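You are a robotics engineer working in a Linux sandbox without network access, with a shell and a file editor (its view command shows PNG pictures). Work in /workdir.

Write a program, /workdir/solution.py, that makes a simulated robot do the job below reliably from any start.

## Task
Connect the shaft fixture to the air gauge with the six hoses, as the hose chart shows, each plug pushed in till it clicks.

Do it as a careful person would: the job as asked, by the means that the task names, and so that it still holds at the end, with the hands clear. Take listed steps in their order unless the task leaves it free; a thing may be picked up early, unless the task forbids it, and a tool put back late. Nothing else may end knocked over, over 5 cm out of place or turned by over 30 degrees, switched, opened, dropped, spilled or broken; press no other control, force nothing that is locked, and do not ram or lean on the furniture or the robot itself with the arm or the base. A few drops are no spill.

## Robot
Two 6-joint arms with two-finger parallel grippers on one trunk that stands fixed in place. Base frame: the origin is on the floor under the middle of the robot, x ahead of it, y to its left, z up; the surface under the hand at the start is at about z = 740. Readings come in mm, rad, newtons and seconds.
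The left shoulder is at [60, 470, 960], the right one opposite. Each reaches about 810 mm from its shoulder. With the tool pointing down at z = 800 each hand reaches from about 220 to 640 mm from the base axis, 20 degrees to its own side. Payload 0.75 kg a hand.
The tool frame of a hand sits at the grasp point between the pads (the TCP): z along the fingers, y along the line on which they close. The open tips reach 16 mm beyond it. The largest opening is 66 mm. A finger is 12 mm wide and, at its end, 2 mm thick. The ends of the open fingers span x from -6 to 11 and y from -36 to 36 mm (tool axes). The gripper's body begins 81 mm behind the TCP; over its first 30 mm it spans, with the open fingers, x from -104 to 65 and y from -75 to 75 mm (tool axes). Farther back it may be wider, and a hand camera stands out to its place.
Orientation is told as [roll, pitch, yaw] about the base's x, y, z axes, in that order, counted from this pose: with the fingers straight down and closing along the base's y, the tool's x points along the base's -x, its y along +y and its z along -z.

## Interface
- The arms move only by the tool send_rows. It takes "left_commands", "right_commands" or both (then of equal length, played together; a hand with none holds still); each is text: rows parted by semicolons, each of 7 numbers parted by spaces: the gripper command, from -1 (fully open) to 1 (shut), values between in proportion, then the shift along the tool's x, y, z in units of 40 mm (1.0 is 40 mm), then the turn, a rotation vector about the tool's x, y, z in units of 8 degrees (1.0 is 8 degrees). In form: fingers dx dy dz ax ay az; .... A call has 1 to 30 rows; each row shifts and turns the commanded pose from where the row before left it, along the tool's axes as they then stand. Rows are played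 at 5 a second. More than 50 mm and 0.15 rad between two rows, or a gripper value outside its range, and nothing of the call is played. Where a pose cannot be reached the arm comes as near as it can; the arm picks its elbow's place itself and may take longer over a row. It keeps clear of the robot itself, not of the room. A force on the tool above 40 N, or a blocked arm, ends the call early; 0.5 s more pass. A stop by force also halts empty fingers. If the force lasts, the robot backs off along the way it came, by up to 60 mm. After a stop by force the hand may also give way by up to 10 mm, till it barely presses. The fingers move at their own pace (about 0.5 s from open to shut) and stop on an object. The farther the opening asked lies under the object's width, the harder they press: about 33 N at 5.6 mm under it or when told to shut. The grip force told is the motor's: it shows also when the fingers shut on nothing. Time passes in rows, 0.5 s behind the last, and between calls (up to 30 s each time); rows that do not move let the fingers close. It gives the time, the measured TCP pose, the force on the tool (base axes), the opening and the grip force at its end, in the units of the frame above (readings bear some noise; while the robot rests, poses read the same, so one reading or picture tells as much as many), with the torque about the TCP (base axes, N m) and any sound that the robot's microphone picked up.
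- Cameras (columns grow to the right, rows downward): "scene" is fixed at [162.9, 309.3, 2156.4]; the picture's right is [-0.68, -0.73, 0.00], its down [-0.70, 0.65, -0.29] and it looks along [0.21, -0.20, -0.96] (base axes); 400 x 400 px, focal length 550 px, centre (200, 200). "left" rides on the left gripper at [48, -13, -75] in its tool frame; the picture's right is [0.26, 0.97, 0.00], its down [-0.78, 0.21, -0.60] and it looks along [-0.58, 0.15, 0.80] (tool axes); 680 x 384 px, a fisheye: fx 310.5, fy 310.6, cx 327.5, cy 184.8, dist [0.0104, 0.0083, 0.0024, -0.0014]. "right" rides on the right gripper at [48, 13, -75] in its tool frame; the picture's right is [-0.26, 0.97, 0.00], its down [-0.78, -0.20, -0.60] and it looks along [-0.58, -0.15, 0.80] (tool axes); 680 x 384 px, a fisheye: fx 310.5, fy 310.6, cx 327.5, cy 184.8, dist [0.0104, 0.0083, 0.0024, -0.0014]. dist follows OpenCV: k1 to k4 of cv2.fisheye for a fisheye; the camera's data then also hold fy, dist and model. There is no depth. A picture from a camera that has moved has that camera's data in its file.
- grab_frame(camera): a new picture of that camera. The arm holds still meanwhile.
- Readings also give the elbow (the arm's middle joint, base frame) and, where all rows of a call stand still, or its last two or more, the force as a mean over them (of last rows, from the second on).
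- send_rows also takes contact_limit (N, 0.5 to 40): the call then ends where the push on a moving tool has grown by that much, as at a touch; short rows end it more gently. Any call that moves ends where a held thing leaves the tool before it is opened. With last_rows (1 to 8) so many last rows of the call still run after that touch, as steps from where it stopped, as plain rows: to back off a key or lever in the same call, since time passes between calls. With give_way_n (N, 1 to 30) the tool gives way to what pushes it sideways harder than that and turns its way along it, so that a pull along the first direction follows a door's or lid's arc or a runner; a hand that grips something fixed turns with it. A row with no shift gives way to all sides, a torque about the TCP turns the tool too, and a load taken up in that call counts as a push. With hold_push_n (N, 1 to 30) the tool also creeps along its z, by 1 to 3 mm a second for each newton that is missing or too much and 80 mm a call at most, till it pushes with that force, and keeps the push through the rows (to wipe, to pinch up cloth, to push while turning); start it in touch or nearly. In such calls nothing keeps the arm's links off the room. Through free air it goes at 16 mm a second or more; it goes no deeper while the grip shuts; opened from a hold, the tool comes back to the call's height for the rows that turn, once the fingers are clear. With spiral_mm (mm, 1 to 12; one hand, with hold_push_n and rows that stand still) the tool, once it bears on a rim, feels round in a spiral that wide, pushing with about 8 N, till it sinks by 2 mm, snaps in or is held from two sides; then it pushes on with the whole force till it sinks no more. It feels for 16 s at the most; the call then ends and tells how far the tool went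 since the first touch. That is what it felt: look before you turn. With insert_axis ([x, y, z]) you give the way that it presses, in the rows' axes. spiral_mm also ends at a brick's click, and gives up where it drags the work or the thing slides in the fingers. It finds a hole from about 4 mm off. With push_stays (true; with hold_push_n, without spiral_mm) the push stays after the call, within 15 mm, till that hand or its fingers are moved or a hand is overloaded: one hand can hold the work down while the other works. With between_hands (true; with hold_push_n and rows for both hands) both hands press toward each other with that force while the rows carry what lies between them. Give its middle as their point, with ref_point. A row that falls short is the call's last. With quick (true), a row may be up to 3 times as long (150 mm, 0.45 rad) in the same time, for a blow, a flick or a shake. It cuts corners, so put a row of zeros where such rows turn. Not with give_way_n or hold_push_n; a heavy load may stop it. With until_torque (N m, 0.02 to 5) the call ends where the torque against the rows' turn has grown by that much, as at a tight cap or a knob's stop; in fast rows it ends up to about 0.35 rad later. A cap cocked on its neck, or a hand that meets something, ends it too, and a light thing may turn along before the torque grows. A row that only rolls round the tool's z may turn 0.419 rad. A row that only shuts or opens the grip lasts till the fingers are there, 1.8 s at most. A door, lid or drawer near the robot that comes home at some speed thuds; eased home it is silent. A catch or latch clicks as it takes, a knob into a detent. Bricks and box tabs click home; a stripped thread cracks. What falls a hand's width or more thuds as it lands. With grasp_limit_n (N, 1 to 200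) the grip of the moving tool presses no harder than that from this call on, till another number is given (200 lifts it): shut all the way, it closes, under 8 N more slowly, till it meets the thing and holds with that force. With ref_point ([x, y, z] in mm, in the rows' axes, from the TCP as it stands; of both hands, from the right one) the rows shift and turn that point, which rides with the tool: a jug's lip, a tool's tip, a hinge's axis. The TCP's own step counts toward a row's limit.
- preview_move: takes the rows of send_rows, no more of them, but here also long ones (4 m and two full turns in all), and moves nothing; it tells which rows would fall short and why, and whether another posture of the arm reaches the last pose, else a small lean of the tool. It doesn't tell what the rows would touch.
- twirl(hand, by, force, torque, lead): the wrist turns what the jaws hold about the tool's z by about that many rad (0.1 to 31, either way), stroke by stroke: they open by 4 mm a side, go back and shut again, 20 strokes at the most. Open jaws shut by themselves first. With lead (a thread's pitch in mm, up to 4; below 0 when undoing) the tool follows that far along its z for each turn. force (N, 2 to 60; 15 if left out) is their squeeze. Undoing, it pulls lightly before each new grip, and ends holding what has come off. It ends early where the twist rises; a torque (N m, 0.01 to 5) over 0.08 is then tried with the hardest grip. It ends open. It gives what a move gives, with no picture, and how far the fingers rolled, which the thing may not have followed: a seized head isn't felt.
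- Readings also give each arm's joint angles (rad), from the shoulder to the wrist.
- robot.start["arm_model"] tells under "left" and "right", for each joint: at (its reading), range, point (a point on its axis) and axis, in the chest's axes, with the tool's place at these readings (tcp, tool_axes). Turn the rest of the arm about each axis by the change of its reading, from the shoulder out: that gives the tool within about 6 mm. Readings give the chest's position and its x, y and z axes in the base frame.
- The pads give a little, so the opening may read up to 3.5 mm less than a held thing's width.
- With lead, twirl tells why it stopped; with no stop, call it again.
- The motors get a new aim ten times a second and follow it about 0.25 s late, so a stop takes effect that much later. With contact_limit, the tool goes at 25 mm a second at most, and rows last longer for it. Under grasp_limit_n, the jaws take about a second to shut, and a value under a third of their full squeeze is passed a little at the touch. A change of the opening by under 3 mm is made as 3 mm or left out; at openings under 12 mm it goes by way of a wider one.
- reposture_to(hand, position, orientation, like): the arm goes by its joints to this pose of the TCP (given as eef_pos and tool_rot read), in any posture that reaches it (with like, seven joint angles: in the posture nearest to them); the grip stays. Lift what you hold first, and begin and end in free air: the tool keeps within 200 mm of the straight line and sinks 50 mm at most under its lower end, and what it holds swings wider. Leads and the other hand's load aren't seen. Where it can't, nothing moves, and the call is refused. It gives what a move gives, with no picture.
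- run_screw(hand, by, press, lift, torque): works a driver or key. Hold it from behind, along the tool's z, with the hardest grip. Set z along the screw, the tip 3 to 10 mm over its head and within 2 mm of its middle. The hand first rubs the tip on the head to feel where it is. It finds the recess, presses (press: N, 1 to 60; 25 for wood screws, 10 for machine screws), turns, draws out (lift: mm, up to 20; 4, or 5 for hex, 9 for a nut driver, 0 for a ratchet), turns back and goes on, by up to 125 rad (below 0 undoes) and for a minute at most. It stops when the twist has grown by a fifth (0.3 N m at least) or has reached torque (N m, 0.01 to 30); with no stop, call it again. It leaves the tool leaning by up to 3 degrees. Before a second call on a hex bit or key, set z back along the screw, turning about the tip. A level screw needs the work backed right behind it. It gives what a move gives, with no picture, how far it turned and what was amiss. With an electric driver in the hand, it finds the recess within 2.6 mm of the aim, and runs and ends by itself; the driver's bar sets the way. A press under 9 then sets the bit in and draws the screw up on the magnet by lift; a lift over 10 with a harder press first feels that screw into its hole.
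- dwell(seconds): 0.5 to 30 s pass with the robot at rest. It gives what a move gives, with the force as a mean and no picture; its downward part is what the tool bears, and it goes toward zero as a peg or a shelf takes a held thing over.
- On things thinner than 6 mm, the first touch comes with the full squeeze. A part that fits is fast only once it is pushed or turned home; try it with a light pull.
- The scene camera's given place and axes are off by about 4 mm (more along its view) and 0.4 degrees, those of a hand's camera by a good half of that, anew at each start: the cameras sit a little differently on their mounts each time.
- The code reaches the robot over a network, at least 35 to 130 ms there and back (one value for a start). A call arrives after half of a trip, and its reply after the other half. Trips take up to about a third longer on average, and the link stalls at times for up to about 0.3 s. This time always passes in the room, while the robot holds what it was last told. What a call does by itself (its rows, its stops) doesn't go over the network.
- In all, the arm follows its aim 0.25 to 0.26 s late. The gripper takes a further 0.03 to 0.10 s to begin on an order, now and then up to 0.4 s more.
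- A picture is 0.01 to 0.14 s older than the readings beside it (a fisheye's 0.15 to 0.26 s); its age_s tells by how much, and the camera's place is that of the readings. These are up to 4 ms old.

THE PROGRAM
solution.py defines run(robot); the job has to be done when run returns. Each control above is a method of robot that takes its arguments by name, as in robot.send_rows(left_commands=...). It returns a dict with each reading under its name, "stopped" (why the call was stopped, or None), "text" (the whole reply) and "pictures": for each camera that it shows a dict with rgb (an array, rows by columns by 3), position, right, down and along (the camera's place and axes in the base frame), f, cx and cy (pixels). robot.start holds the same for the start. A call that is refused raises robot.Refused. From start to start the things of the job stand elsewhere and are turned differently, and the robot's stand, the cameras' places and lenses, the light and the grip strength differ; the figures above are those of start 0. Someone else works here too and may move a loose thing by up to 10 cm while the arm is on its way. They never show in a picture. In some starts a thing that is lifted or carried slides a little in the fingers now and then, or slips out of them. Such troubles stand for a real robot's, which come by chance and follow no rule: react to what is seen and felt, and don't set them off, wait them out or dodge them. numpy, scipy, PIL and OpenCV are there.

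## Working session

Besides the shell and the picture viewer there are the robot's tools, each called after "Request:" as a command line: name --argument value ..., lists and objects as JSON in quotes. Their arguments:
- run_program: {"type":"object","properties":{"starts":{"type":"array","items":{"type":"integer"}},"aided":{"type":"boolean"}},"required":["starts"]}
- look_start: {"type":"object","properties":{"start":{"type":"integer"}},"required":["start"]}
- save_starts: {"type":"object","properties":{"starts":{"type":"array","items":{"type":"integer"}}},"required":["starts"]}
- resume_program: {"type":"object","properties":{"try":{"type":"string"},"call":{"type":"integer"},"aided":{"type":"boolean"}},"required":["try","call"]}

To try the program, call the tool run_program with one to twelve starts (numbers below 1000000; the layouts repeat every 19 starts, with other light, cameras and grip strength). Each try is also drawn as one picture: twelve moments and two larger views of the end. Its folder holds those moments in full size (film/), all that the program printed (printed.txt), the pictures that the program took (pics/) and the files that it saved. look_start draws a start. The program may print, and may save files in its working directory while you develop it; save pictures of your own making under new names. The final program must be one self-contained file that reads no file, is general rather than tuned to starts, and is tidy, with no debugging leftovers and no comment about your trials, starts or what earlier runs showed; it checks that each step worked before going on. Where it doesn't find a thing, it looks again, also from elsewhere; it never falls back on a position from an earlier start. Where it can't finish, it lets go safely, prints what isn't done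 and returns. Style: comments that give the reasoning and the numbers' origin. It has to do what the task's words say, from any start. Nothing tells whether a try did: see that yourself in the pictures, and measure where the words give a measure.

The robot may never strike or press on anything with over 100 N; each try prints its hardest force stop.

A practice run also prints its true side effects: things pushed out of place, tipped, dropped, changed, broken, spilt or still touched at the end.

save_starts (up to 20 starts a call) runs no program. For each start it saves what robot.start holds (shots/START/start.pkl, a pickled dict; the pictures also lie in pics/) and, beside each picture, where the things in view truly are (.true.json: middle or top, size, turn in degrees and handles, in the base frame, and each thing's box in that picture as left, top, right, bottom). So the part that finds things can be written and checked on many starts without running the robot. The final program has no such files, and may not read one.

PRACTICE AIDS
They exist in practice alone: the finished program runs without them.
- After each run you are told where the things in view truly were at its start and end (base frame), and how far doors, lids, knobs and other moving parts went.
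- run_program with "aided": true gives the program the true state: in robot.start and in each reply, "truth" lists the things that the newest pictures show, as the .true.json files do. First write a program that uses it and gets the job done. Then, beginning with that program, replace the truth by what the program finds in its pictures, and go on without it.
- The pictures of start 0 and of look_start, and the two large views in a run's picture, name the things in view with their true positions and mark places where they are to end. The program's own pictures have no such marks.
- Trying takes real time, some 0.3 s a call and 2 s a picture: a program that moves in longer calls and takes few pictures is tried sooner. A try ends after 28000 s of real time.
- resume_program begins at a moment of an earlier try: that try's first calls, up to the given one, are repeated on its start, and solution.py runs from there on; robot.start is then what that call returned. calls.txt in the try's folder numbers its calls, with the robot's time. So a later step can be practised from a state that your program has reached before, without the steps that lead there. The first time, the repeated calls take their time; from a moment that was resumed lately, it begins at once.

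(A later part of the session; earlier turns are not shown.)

```bash
cd /workdir && cat src/20_survey.py src/35_setup.py
```

```text
def socket_pattern(step):
    """A socket's yellowness: a hexagon 19 mm across the flats round a 9 mm hole."""
    fine = step / 4
    n = (2 * round(13 / step) + 1) * 4
    u, v = np.meshgrid(*[(np.arange(n) - (n - 1) / 2) * fine] * 2)
    ring = (np.maximum(np.abs(u), np.abs(u) / 2 + np.abs(v) * 0.866) < 9.5) & (np.hypot(u, v) > 4.6)
    small = cv2.resize(ring.astype(np.float32), (n // 4, n // 4), interpolation=cv2.INTER_AREA)
    return cv2.GaussianBlur(small, (0, 0), 0.6 / step)


def yellowness(rgb):
    rgb = rgb.astype(np.float32)
    return rgb[..., 0] - rgb[..., 2]


def peak(score):
    """Column and row of a map's maximum, to a fraction of a cell; None on the map's rim."""
    row, col = np.unravel_index(np.argmax(score), score.shape)
    if not (0 < row < score.shape[0] - 1 and 0 < col < score.shape[1] - 1):
        return None

    def vertex(a, b, c):
        return 0.5 * (a - c) / (a - 2 * b + c - 1e-9)
    return np.array([col + vertex(*score[row, col - 1:col + 2]), row + vertex(*score[row - 1:row + 2, col])])


def is_brass_ring(view, centre, across):
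    """Tells a socket from a label with a round letter: brass has hardly any blue in it."""
    angles = np.arange(12)[None, :, None] * np.pi / 6
    ring = view.sample(centre + 7.2 * (np.cos(angles) * across + np.sin(angles) * UP))[0]
    red, _, blue = np.median(ring, axis=0)
    return blue < 0.5 * red


def socket_candidates(view):
    """Pixels that look like a socket, with the distance that their size suggests."""
    pattern, image, found = socket_pattern(1.5), yellowness(view.rgb), []
    ahead = unit(view.R[:, 2] * [1, 1, 0])
    for distance in 110 * 1.17 ** np.arange(9):
        centre = view.p + ahead * distance
        centre[2] = SOCKET_Z
        grid = plane_grid(centre, np.cross(ahead, UP), -UP, 1.3 * distance, 110, 1.5)
        flat = view.sample(grid, image)
        score = cv2.matchTemplate(flat, pattern, cv2.TM_CCOEFF_NORMED)
        depth = cv2.matchTemplate(flat, pattern - pattern.mean(), cv2.TM_CCORR) / (pattern.var() * pattern.size)
        best = (score == cv2.dilate(score, np.ones((9, 9)))) & (score > 0.62) & (depth > 14)
        for row, col in zip(*np.nonzero(best)):
            point = grid[row + len(pattern) // 2, col + len(pattern) // 2]
            if is_brass_ring(view, point, np.cross(ahead, UP)):
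                found.append((score[row, col], point))
    kept = []
    for _, point in sorted(found, key=lambda f: -f[0]):
        reach = np.linalg.norm(point - view.p)
        if all(np.linalg.norm(unit(point - view.p) - unit(k - view.p)) > 8 / reach for k in kept):
            kept.append(point)
    return np.array(kept).reshape(-1, 3)


def socket_rows(view):
    """Runs of three or more evenly spaced sockets, each as points from left to right."""
    spots = socket_candidates(view)
    rays, reach = unit(spots - view.p), np.linalg.norm(spots - view.p, axis=1)
    rows = []
    for mid in range(len(spots)):
        near = [i for i in range(len(spots)) if i != mid and np.linalg.norm(rays[i] - rays[mid]) < 50 / reach[mid]]
        for a in near:
            for b in near:
                if rays[a, 1] <= rays[b, 1]:
                    continue
                # The middle one is the mean of its neighbours, and these are two pitches apart.
                (s, t), *_ = np.linalg.lstsq(np.c_[rays[a], rays[b]], 2 * rays[mid], rcond=None)
                if min(s, t) <= 0:
                    continue
                scale = 2 * PITCH / np.linalg.norm(s * rays[a] - t * rays[b])
                line = np.r_[scale * rays[mid], unit(t * rays[b] - s * rays[a])]
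                if abs(np.log(scale / reach[mid])) < 0.3 and line[4] < -0.7:
                    rows.append(grow_row(line, rays))
    kept = []
    for members, points in sorted(rows, key=lambda r: -len(r[0])):
        if len(members) >= 3 and not any(set(members) & set(m) for m, _ in kept):
            kept.append((members, points))
    return [view.p + points for _, points in kept]


def block_name(view, row):
    """The fixture's face is dark blue; the gauge's is about as light as its labels."""
    between = (row[1:] + row[:-1])[None] / 2
    face = np.median(view.sample(between + 12 * UP)[0], axis=0)
    across = unit(row[-1] - row[0])
    label = np.median(view.sample(row[None] + 24 * UP + 8 * across)[0], axis=0)
    return "fixture" if face[0] < 0.62 * label[0] else "gauge"


def grow_row(line, rays):
    """Extend a line (point, direction) pitch by pitch over the rays that lie on it."""
    steps, members = [], []
    for step in (0, 1, -1, 2, -2, 3, -3, 4, -4):
        point = line[:3] + step * PITCH * line[3:]
        miss = np.linalg.norm(np.cross(rays, point), axis=1)
        if miss.min() > 3.0 or (step and step - np.sign(step) not in steps):
            continue
        steps.append(step)
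        members.append(int(miss.argmin()))
        if len(steps) >= 3:
            def misses(x):
                points = x[:3] + np.outer(steps, unit(x[3:])) * PITCH
                return np.r_[(unit(points) - rays[members]).ravel() * 300, np.linalg.norm(x[3:]) - 1]
            line = least_squares(misses, line).x
            line[3:] = unit(line[3:])
    return members, line[:3] + np.outer(sorted(steps), line[3:]) * PITCH


class Survey:
    """Where the sockets are, and how the arms' readings differ from the truth.

    The readings' error behaves like a constant offset of each joint plus an offset of the
    camera on its mount. Both are fitted, with the places of the two blocks, to all sockets
    seen so far. The layout of x: per arm 6 joint offsets, 3 mount shifts and 3 mount turns;
    per block x, y of its middle and its yaw; then the height of the sockets.
    """
    ARM = {"left": 0, "right": 12}
    BLOCK = {"fixture": 24, "gauge": 27}
    HEIGHT = 30

    def __init__(self, chains):
        self.chains = chains
        arm = np.r_[np.radians([1.5, 0.5, 0.4, 2.5, 2.5, 2.5]), [3.0] * 3, np.radians([0.3] * 3)]
        self.spread = np.r_[arm, arm, [1e3, 1e3, 1.0] * 2, 0.3]
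        self.x = np.zeros(len(self.spread))
        self.x[self.HEIGHT] = SOCKET_Z
        self.prior = self.x.copy()
        self.known = set()
        self.filled = {}        # (block, index) -> colour of the plug in that socket
        self.sightings = []
        self.anchors = {}

    def offsets(self, hand):
        return self.x[self.ARM[hand]:][:6]

    def block(self, name):
        """Middle of a block's row of sockets, and the direction in which plugs go in."""
        x, y, yaw = self.x[self.BLOCK[name]:][:3]
        return np.array([x, y, self.x[self.HEIGHT]]), heading(yaw)

    def socket(self, name, index):
        middle, inward = self.block(name)
        return middle + np.cross(inward, UP) * PITCH * (index - 2.5)

    def body(self, name):
        """A block with its base plate, measured in the pictures; x runs inward from the face."""
        middle, inward = self.block(name)
        sizes = [((0, 130), 107, (-45, 38)), ((-4, 140), 119, (-45, -39))]
        if name == "gauge":
            sizes.append(((92, 170), 110, (-45, 300)))
        return [box(middle, inward, *size) for size in sizes]

    def obstacles(self):
        """The blocks and the plugs in them."""
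        plugs = [box(self.socket(*socket), self.block(socket[0])[1], (-38, 0), 8, (-8, 8)) for socket in self.filled]
        return plugs + [part for name in sorted(self.known) for part in self.body(name)]

    def place(self, view):
        """Give a hand's view its true place, and the true tool pose at that moment."""
        x = self.x[self.ARM[view.hand]:][:12]
        chain = self.chains[view.hand]
        read_p, read_R, _, _ = chain.forward(view.q)
        p, R, view.joint_points, view.joint_axes = chain.forward(view.q + x[:6])
        change = R @ read_R.T
        view.p = p + change @ (view.told_p - read_p) + R @ x[6:9]
        view.R = turn(R @ x[9:12]) @ change @ view.told_R
        view.tool_R = change @ view.told_R @ view.mount_R.T
        view.tool_p = view.p - view.tool_R @ (view.mount_p + x[6:9])
        return view

    def anchor(self, view):
        """Tie the camera's mount to the fingertips that it sees; tells whether they were clear."""
        shift, strength = fit_edges(view, lambda p, R: finger_edges(view, p, R),
                                    lambda x: (view.tool_p + view.tool_R @ x, view.tool_R), np.zeros(3), [3.5] * 3)
        if strength < 0.65:
            return False
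        jac = np.zeros((3, len(self.x)))
        arm = self.ARM[view.hand]
        jac[:, arm + 6:arm + 12] = np.c_[np.eye(3), np.cross(np.eye(3), FINGERTIP - view.mount_p).T]
        self.anchors[view.hand] = jac, jac @ self.x - shift
        self.fit()
        return True

    def adopt(self, name, points, view):
        """Take in a view of a block's whole row, which leaves no doubt which socket is which;
        tells whether a closer measurement bore it out."""
        if name not in self.known:
            across = points[-1] - points[0]
            start = self.BLOCK[name]
            self.x[start:start + 3] = self.prior[start:start + 3] = \
                *points.mean(0)[:2], np.arctan2(across[0], -across[1])
        self.add(view, [(name, i, pixel) for i, pixel in enumerate(view.project(points))])
        self.sightings.pop()
        if self.observe(view, [name], 4, least=4):
            self.known.add(name)
            return True
        self.fit()
        return False

    def measure(self, view, name, index, reach):
        """Pixel of a socket, sought within `reach` mm of where it should be; None if hidden."""
        inward, step = self.block(name)[1], 0.5
        centre = self.socket(name, index)
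        if unit(centre - view.p) @ inward < 0.55:
            return None
        pattern = socket_pattern(step)
        across = np.cross(inward, UP)
        flat = view.sample(plane_grid(centre, across, -UP, 13 + reach, 13 + reach, step), yellowness(view.rgb))
        score = cv2.matchTemplate(flat, pattern, cv2.TM_CCOEFF_NORMED)
        spot = peak(score)
        if spot is None or score.max() < 0.8:
            return None
        u, v = (spot - (len(score) - 1) / 2) * step
        return view.project(centre + u * across - v * UP)

    def observe(self, view, names, reach, least=1):
        """Add the empty sockets of these blocks that a view shows; tells how many there were."""
        seen = [(name, i, self.measure(view, name, i, reach))
                for name in names for i in range(6) if (name, i) not in self.filled]
        seen = [s for s in seen if s[2] is not None]
        if len(seen) < least:
            return 0
        self.add(view, seen)
        return len(seen)

    def add(self, view, seen):
        self.sightings.append((view, seen))
        self.fit()
        self.place(view)

    def fit(self):
        """Gauss-Newton with priors. A view's errors are partly shared by its points: the
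        model of the arm is good to about 0.35 mm and 0.07 degrees, a point to 0.3 pixels."""
        wobble = np.r_[[0.35] * 3, np.radians([0.07] * 3)]
        for _ in range(4):
            normal = np.diag(self.spread ** -2.0)
            pull = (self.prior - self.x) / self.spread ** 2
            for jac, value in self.anchors.values():
                normal += jac.T @ jac / 0.4 ** 2
                pull += jac.T @ (value - jac @ self.x) / 0.4 ** 2
            for view, seen in self.sightings:
                self.place(view)
                jac, shared, miss = self._linearise(view, seen)
                noise = shared * wobble ** 2 @ shared.T
                weight = np.linalg.inv(noise + 0.3 ** 2 * np.eye(len(miss)))
                if self.sightings[-1][0] is not view:
                    weight /= max(1.0, miss @ weight @ miss / (4 * len(miss)))
                normal += jac.T @ weight @ jac
                pull += jac.T @ weight @ miss
            self.x += np.linalg.solve(normal, pull)

    def _linearise(self, view, seen):
        points = np.array([self.socket(name, i) for name, i, _ in seen])
        pixels = view.project(points)
        by_point = np.stack([(view.project(points + 0.01 * e) - pixels) / 0.01 for e in np.eye(3)], -1)
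        by_turn = np.cross(by_point, (points - view.p)[:, None])
        jac = np.zeros((len(seen), 2, len(self.x)))
        arm = self.ARM[view.hand]
        jac[..., arm:arm + 6] = by_turn @ view.joint_axes.T \
            - by_point @ np.cross(view.joint_axes, view.p - view.joint_points).T
        jac[..., arm + 6:arm + 9] = -by_point @ view.tool_R
        jac[..., arm + 9:arm + 12] = by_turn @ view.tool_R
        jac[..., self.HEIGHT] = by_point[..., 2]
        for k, (name, i, _) in enumerate(seen):
            start = self.BLOCK[name]
            jac[k, :, start:start + 2] = by_point[k, :, :2]
            jac[k, :, start + 2] = by_point[k] @ self.block(name)[1] * PITCH * (i - 2.5)
        miss = np.array([pixel for _, _, pixel in seen]) - pixels
        return jac.reshape(-1, len(self.x)), np.concatenate([by_point, by_turn], -1).reshape(-1, 6), miss.ravel()


class HandView(Camera):
    """A hand camera's picture with the arm's readings; Survey.place gives it its true place."""

    def __init__(self, data, hand, q, width, mount):
        super().__init__(data)
        self.hand, self.q, self.width = hand, q, width
        self.told_p, self.told_R = self.p, self.R
        self.mount_p, self.mount_R = mount

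    def behind_fingers(self, points, margin):
        eye, points = (self.p - self.tool_p) @ self.tool_R, (points - self.tool_p) @ self.tool_R
        return np.any([part.hides(eye, points, margin) for part in fingers(round(self.width))], axis=0)
def parked(arm):
    """Beside the work and above everything, out of the other arm's way."""
    return np.array([300.0, arm.side * 400.0, 940.0]), tool_axes(0.0)


def anchor_camera(arm):
    """Look at the fingers against the bench, half open, from one place after another."""
    arm.opening = 40.0
    for y in (400.0, 330.0, 260.0):
        arm.move((np.array([300.0, arm.side * y, 880.0]), tool_axes(np.radians(-5))), rest=3)
        if arm.rig.survey.anchor(arm.look()):
            break
    arm.opening = 66.0


def row_middle(view, row):
    """A guess at the middle of all six sockets: the row goes on where a finger hides its end."""
    step = unit(row[-1] - row[0]) * PITCH
    beyond = np.array([row[0] - step, row[-1] + step])
    hidden = view.behind_fingers(beyond, 5.0) | ~view.shows(beyond)
    return row.mean(0) + (int(hidden[1]) - int(hidden[0])) * step * (6 - len(row)) / 2


def sight_whole_row(arm, name, middle):
    """Find a view that has all six sockets of a block between the fingers."""
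    R = tool_axes(np.radians(28), np.radians(-8) * arm.side)
    for shift in (0, 0, 0, 20, -20, 50, -50):
        pose = arm.facing(middle + [0, shift, 0], 300, R, through=(-15.0, 0.0, -20.0))
        if not arm.reaches(*pose):
            continue
        arm.move(pose, rest=3)
        view = arm.look()
        rows = [r for r in socket_rows(view) if block_name(view, r) == name]
        if rows and len(rows[0]) == 6 and arm.rig.survey.adopt(name, rows[0], view):
            return True
        if rows and not shift:
            middle = row_middle(view, rows[0])
    return False


def calibrate_on(arm, name, views):
    """Look at a block from different sides; each view narrows down the arm's offsets."""
    survey = arm.rig.survey
    for along, distance, lean, yaw, roll in views:
        middle, inward = survey.block(name)
        R = tool_axes(*np.radians([lean, arm.side * yaw, arm.side * roll]))
        pose = arm.facing(middle + np.cross(UP, inward) * arm.side * along, distance, R)
        if arm.reaches(*pose):
            arm.move(pose, rest=3)
            survey.observe(arm.look(), [name], 13)


# Views of a block: the point looked at (mm toward the arm's own side), the camera's distance,
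# and the tool's lean, yaw and roll (degrees). They grow in boldness as the doubt shrinks.
FIRST_VIEWS = ((10, 220, 24, -14, -6), (30, 190, 15, -5, 8), (20, 210, 20, -38, 0), (50, 170, 28, 22, -15),
               (60, 130, 25, 0, 0), (0, 130, 27, -5, -14))
FURTHER_VIEWS = ((50, 190, 22, -25, 0), (60, 130, 27, 0, -10))


def survey_blocks(arm, sweep):
    """Find the blocks that have sockets on this arm's side, and calibrate the arm on them."""
    for x, y, z in sweep:
        arm.move((np.array([x, arm.side * y, z]), tool_axes(np.radians(28), np.radians(-8) * arm.side)), rest=3)
        view = arm.look()
        for name, row in [(block_name(view, row), row) for row in socket_rows(view)]:
            if name in arm.blocks or (arm.side * row[:, 1]).max() < -80:
                continue
            if sight_whole_row(arm, name, row_middle(view, row)):
                calibrate_on(arm, name, FURTHER_VIEWS if arm.blocks else FIRST_VIEWS)
                arm.blocks.append(name)
```

```bash
cd /workdir && cat src/25_plugs.py src/30_arm.py
```

```text
COLOURS = ("red", "blue", "yellow", "green", "black", "white")


def ramp(value, low, high):
    return np.clip((value - low) / (high - low), 0, 1)


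def colour_shares(tint):
    """How much (0 to 1) a tint looks like each of COLOURS. The ramps lie in the gaps between
    the clusters that these colours form against the wooden bench."""
    r, g, b = np.moveaxis(tint, -1, 0)
    light, cool = (r + g + b) / 3, b - (r + g) / 2
    red = ramp(r - g + 0.4 * np.minimum(b - g, 0), 0.15, 0.35)
    blue = ramp(b - g, 0.33, 0.5)
    green = ramp(g - r - np.maximum(b - g, 0), 0.2, 0.4)
    plain = 1 - np.maximum(np.maximum(red, blue), green)
    return np.stack([red, blue, plain * ramp(g - b, 0.12, 0.35), green,
                     plain * ramp(cool - 0.15 * light, 0.05, 0.17) * ramp(-light, 0.1, 0.35),
                     plain * ramp(cool, 0.06, 0.18) * ramp(light, -0.15, 0.1)], -1)


class Plug:
    """A plug: its middle, its axes (x toward the tip) and its hose's colour."""

    def __init__(self, p, R, colour, strength):
        self.p, self.R, self.colour, self.strength = p, R, colour, strength

    @property
    def yaw(self):
        return np.arctan2(self.R[1, 0], self.R[0, 0])

    def overlaps(self, other):
        mine, its = (plug.p + np.outer(np.arange(-18, 19, 6), plug.R[:, 0]) for plug in (self, other))
        return np.linalg.norm(mine[:, None] - its, axis=-1).min() < 8


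def plug_axes(yaw, rise=0.0, spin=0.0):
    return turn([0, 0, yaw]) @ turn([0, -rise, 0]) @ turn([spin, 0, 0])


def lattice(xs, ys, z=0.0):
    return np.array([(x, y, z) for x in xs for y in ys], float)


def masked_median(image, valid, size):
    """Median filter that leaves out the pixels that aren't valid: these are set to black and
    white in turn, like a chess board, and so cancel."""
    board = (np.indices(valid.shape).sum(0) % 2 * 255).astype(np.uint8)
    return cv2.medianBlur(np.where(valid[..., None], image, board[..., None]), size)


class BenchMap:
    """A view laid flat at the height of a lying plug's axis; rows run along x, columns along y.

    Each pixel's tint is its colour over that of the bare bench round it, as a logarithm: this
    takes out the light's strength and the camera's colour cast.
    """
    # Where to look on a plug and round it, in its own frame.
    HEXAGON = lattice((-10, -4, 2, 8), (-5.5, -3, 0, 3, 5.5))
    NIPPLE = lattice((14, 18, 22), (-1.5, 1.5))
    BOOT = np.r_[lattice((-15.5, -18), (-3.5, 0, 3.5)), lattice((-21, -24), (-1.5, 1.5))]
    HOSE = lattice((-30, -35, -40), (-4, -2, 0, 2, 4))
    BEYOND = lattice((32,), (-9, -6, -3, 0, 3, 6, 9))
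    BESIDE = np.r_[lattice((-10, 0, 8), (-13, 13)), lattice((18, 24, -30, -36), (-8, 8))]

    def __init__(self, view, survey):
        self.view = view
        height = view.p[2] - BENCH_Z
        self.step = step = np.clip(height / 220, 0.8, 1.5)
        middle = view.p + unit(view.R[:, 2] * [1, 1, 0]) * 0.5 * height
        middle[2] = BENCH_Z + PLUG_RADIUS
        self.grid = plane_grid(middle, np.array([0, 1.0, 0]), np.array([1.0, 0, 0]), 1.5 * height, 1.3 * height, step)
        coarse = self.grid[1::3, 1::3]
        valid = view.shows(coarse) & ~view.behind_fingers(coarse, 1.0) & (unit(view.p - coarse)[..., 2] > 0.5)
        for part in survey.obstacles():
            valid[valid] = ~part.hides(view.p, coarse[valid], 1.0)
        self.valid = cv2.resize(valid.astype(np.uint8), self.grid.shape[1::-1], interpolation=cv2.INTER_NEAREST) > 0
        bench = masked_median(view.sample(self.grid), self.valid, 2 * round(30 / step) + 1)
        tint = (view.sample(self.grid, view.log_rgb) - np.log(bench.astype(np.float32) + 15)) * self.valid[..., None]
        self.shares = colour_shares(tint)
        self.yellow = self.shares[..., COLOURS.index("yellow")].copy()
        self.thing = self.shares.max(-1)
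        # A face that mirrors the lamp is as good as white.
        glare = ramp(tint.mean(-1), 0.15, 0.3) * (1 - self.shares[..., [0, 1, 3]].max(-1))
        self.brass = np.maximum(np.maximum(self.yellow, glare), self.shares[..., COLOURS.index("white")])
        self.shares[~self.valid] = 0.5

    def cells(self, points):
        """Row and column at which these points show."""
        eye = self.view.p
        flat = eye + (points - eye) * (self.grid[0, 0, 2] - eye[2]) / (points[..., 2:] - eye[2])
        cells = np.rint((flat - self.grid[0, 0])[..., :2] / self.step).astype(int)
        return cells[..., 0].clip(0, self.grid.shape[0] - 1), cells[..., 1].clip(0, self.grid.shape[1] - 1)

    def likeness(self, p, axis):
        """How well plugs at the places p (n, 3) with this axis match, and their colours."""
        side = unit(np.cross(p - self.view.p, axis))[:, None]
        hexagon, nipple, boot, hose, beyond, around = (
            self.cells(p[:, None] + part[:, :1] * axis + part[:, 1:2] * side)
            for part in (self.HEXAGON, self.NIPPLE, self.BOOT, self.HOSE, self.BEYOND, self.BESIDE))
        # The hose's colour has to go on behind the boot and must not go on beyond the tip.
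        by_hose = self.shares[hose].reshape(len(p), 3, 5, -1).max(2).mean(1)
        by_colour = self.shares[boot].mean(1) * (0.1 + 0.9 * by_hose)
        by_colour *= 1 - 0.8 * self.shares[beyond].max(1)
        across = self.brass[hexagon].reshape(len(p), -1, 5).mean(1)
        body = (across.mean(1) + np.minimum(across[:, 0], across[:, -1])) / 2
        body *= (0.7 + 0.3 * self.brass[nipple].mean(1))
        body *= ramp(self.yellow[hexagon].mean(1) + self.yellow[nipple].mean(1), -0.2, 0.2)
        score = np.sqrt(body * by_colour.max(1)) - 0.3 * self.thing[around].mean(1)
        return score * self.valid[hexagon].mean(1) * self.valid[boot].mean(1) * ramp(self.valid[nipple].mean(1), -1, 1), by_colour.argmax(1)

    def plugs(self):
        """The plugs that lie on the bench in this view."""
        size = (2 * round(5 / self.step) + 1,) * 2
        spots = self.grid[(cv2.blur(self.brass, size) > 0.55) & (np.indices(self.valid.shape) % 2 == 0).all(0)]
        if not len(spots):
            return []
        yaws = np.radians(np.arange(0, 360, 10))
        scores = np.array([self.likeness(spots, heading(yaw))[0] for yaw in yaws])
        tried = []
        while scores.max() > 0.38:
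            way, spot = np.unravel_index(scores.argmax(), scores.shape)
            tried.append(self.refine(spots[spot], yaws[way]))
            tried[-1].rough = scores.max()
            scores[np.ix_(np.cos(yaws - yaws[way]) > 0.5, np.linalg.norm(spots - spots[spot], axis=1) < 11)] = 0
            scores[:, np.linalg.norm(spots - spots[spot], axis=1) < 11] *= 0.8
        found = []
        for plug in sorted(tried, key=lambda plug: -plug.quality):
            if plug.quality > 0.7 and plug.score > 0.3 and not any(plug.overlaps(other) for other in found):
                found.append(plug)
        return found

    def refine(self, p, yaw):
        def pose_of(x):
            return x[:3], plug_axes(*x[3:])
        x, strength = fit_edges(self.view, lambda p, R: plug_edges(self.view, p, R), pose_of,
                                [*p, yaw, 0, 0], [2.0, 2.0, 0.3, 0.08, 0.02, 0.05])
        p, R = pose_of(x)
        score, colour = self.likeness(p[None], R[:, 0])
        plug = Plug(p, R, COLOURS[colour[0]], strength)
        plug.score = score[0]
        plug.quality = strength + 0.25 * score[0]
        return plug
def axes_of(rpy):
    return Rotation.from_euler("xyz", rpy).as_matrix() @ TOOL_DOWN


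def poses_between(start, end, step):
    """Poses along a straight line, at most `step` mm and 0.11 rad apart; without the start."""
    (p, R), twist = start, rotvec(start[1].T @ end[1])
    count = int(np.ceil(max(1, np.linalg.norm(end[0] - p) / step, np.linalg.norm(twist) / 0.11)))
    return [(p + (end[0] - p) * share, R @ turn(twist * share)) for share in np.arange(1, count + 1) / count]


def wrist_is_bent(q, leeway=0.0):
    return q[4] > 0.27 - leeway and abs(q[3]) < 1.9 + leeway


class Setback(Exception):
    """A step did not work; the job goes on with another attempt."""


class Arm:
    """One arm, moved in true coordinates.

    Each joint follows its aim like a spring with friction: it sags under the arm's weight and
    trails by a band of friction. Aims are set ahead by both, which are learnt on the way; to
    push, they are set further by the joint's share of the force over its stiffness.
    """
    # N m/rad, from how far each joint trailed while the tool pushed on a socket.
    STIFFNESS = np.array([70.0, 265.0, 227.0, 57.0, 180.0, 20.0])
    # In bands of friction, row by row; it dies down, so that each joint ends in its band's middle.
    SHAKE = np.zeros((11, 6))
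    SHAKE[:, 0] = 1.3, 1.3, 1.3, -1.2, -1.2, -1.2, 1.1, 1.1, -1.0, -1.0, 0
    SHAKE[:, 1] = SHAKE[:, 2] = 1.25, 1.25, -1.25, -1.25, 1.15, 1.15, -1.1, -1.1, 0.95, 0.95, 0

    def __init__(self, rig, hand):
        self.rig, self.hand = rig, hand
        self.side = 1 if hand == "left" else -1
        self.chain = rig.survey.chains[hand]
        self.aim = p, R = self.read_pose()
        self.opening = 66.0
        self.blocks = []        # those on which this arm is calibrated
        camera = Camera(rig.robot.start["pictures"][hand])
        self.mount = R.T @ (camera.p - p), R.T @ camera.R
        self.sag = np.array([0.0, -20.0, -6.0, -2.0, 0.0, 0.0]) / 1000
        self.band = np.array([7.0, 13.0, 9.0, 1.5, 1.5, 2.5]) / 1000

    def reading(self, name):
        return self.rig.readings[f"{self.hand}_{name}"]

    def read_pose(self):
        return np.array(self.reading("eef_pos"), float), axes_of(self.reading("tool_rot"))

    @property
    def q(self):
        return np.array(self.reading("joint angles"))[JOINTS]

    def pose(self):
        """The tool's true position and axes."""
        p, R = self.read_pose()
        read_p, read_R, _, _ = self.chain.forward(self.q)
        true_p, true_R, _, _ = self.chain.forward(self.q + self.rig.survey.offsets(self.hand))
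        change = true_R @ read_R.T
        return true_p + change @ (p - read_p), change @ R

    def solve(self, p, R):
        """Joint readings at which the tool truly has this pose; None if out of reach."""
        q = self.chain.inverse(p, R)
        return None if q is None else q - self.rig.survey.offsets(self.hand)

    def solve_bent(self, p, R):
        """As solve, but leaning the tool back as far as it takes to keep the wrist bent: a
        straight wrist would have to spin round."""
        axis = unit(np.cross(UP, p - self.chain.shoulder))
        for _ in range(30):
            q = self.solve(p, R)
            if q is None or wrist_is_bent(q, 0.02):
                break
            R = turn(0.02 * axis) @ R
        return q

    def reaches(self, p, R, slack=12.0):
        """In reach, with the wrist clear of its straight, singular position and of its limits."""
        if self.chain.stretch(p, R) < slack:
            return False
        q = self.solve(p, R)
        low, high = self.chain.limits.T
        return wrist_is_bent(q) and bool(np.all((low + 0.15 < q) & (q < high - 0.15)))

    def play(self, aims, rest):
        """Send the joints through these aims, then hold still for `rest` rows."""
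        rows = []
        for q in aims:
            for p, R in poses_between(self.aim, self.chain.forward(q)[:2], 47):
                was_p, was_R = self.aim
                rows.append(np.r_[(p - was_p) @ was_R / 40, np.degrees(rotvec(was_R.T @ R)) / 8])
                self.aim = p, R
        rows += [np.zeros(6)] * rest
        for first in range(0, len(rows), 30):
            text = ";".join(" ".join(f"{x:.5f}" for x in (1 - self.opening / 33, *row))
                            for row in rows[first:first + 30])
            reply = self.rig.note(self.rig.robot.send_rows(**{f"{self.hand}_commands": text}))
            if reply["stopped"]:
                self.aim = self.read_pose()
                raise Setback(reply["stopped"])

    def move(self, *poses, step=35, rest=1, free=True):
        """Go in straight lines through true poses; `free` says that nothing is touched at the end.
        At speed, momentum takes the joints some way into their band of friction."""
        last = self.pose()
        q, way, aims = self.solve(*last), np.zeros(6), []
        for pose in poses:
            for p, R in poses_between(last, pose, step):
                ahead = self.solve_bent(p, R)
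                if ahead is None or q is None:
                    raise Setback("out of reach")
                way = np.clip(way + (ahead - q) / 0.001, -1, 1)
                aims.append(ahead + self.sag + 0.65 * self.band * way)
                q = ahead
            last = pose
        self.play(aims, rest)
        if self.q[4] < 0 or abs(self.q[3] - q[3]) > 1.5:
            raise Setback("the wrist has flipped over")
        if free:
            self._learn(q, 0 * way)

    def creep(self, pose, rows=3, free=True):
        """A short, slow step. A few of them in one direction end within about 1 mm."""
        q, goal = self.solve(*self.pose()), self.solve(*pose)
        if q is None or goal is None:
            raise Setback("out of reach")
        way = np.clip((goal - q) / 0.0007, -1, 1)
        self.play(np.linspace(q, goal, rows + 1)[1:] + self.sag + self.band * way, 1)
        if free:
            self._learn(goal, way)

    def _learn(self, goal, way):
        """Take over only part of a miss: the joints' aims carry some 1.5 mrad of noise."""
        miss = np.clip(goal - self.solve(*self.pose()), -0.008, 0.008)
        self.sag += [0.4, 0.4, 0.4, 0.1, 0.1, 0.1] * miss
        self.band[:3] = np.clip(self.band + 0.12 * way * miss, 0.003, 0.022)[:3]

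    def press(self, pose, at, force, shake=True):
        """Hold a pose while the point `at` pushes on what it touches. Shaking the big joints
        across their bands of friction lets the tool find its place, so that a plug can't wedge."""
        q = self.solve(*pose)
        if q is None:
            raise Setback("out of reach")
        _, _, points, axes = self.chain.forward(q + self.rig.survey.offsets(self.hand))
        aim = q + self.sag + np.cross(axes, at - points) @ force / 1000 / self.STIFFNESS
        self.play(aim + self.band * self.SHAKE if shake else [aim], 1)

    def unwind(self, p, R):
        """Go by the joints to a pose in free air, in the usual posture; this also fixes the aim."""
        q = self.solve(p, R) + self.sag
        self.aim = p, R = self.chain.forward(q)[:2]
        self.rig.note(self.rig.robot.reposture_to(
            hand=self.hand, position=p.tolist(), like=np.insert(q, 2, 0.0).tolist(),
            orientation=Rotation.from_matrix(R @ TOOL_DOWN).as_euler("xyz").tolist()))

    def grip(self, opening, rest=3):
        self.opening = opening
        self.play([], rest)

    def look(self):
        data = self.rig.robot.grab_frame(camera=self.hand)["pictures"][self.hand]
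        return self.rig.survey.place(HandView(data, self.hand, self.q, self.reading("width"), self.mount))

    def facing(self, target, distance, R, through=(-8.0, 0.0, -10.0)):
        """The pose in which the camera sees `target` at this distance, past a point of the tool
        frame: by default the middle of the gap between the fingers."""
        eye = self.mount[0]
        return target - R @ (eye + distance * unit(through - eye)), R


class Rig:
    """The robot, with its latest readings."""

    def __init__(self, robot):
        self.robot, self.readings = robot, robot.start
        chest = np.round(robot.start["chest position"])
        self.survey = Survey({hand: Chain(robot.start["arm_model"][hand], chest) for hand in HANDS})
        self.arms = {hand: Arm(self, hand) for hand in HANDS}
        self.clicks = 0

    def note(self, reply):
        self.readings = reply
        self.clicks += "snap" in str(reply.get("heard")) or "click" in str(reply.get("heard"))
        return reply
```

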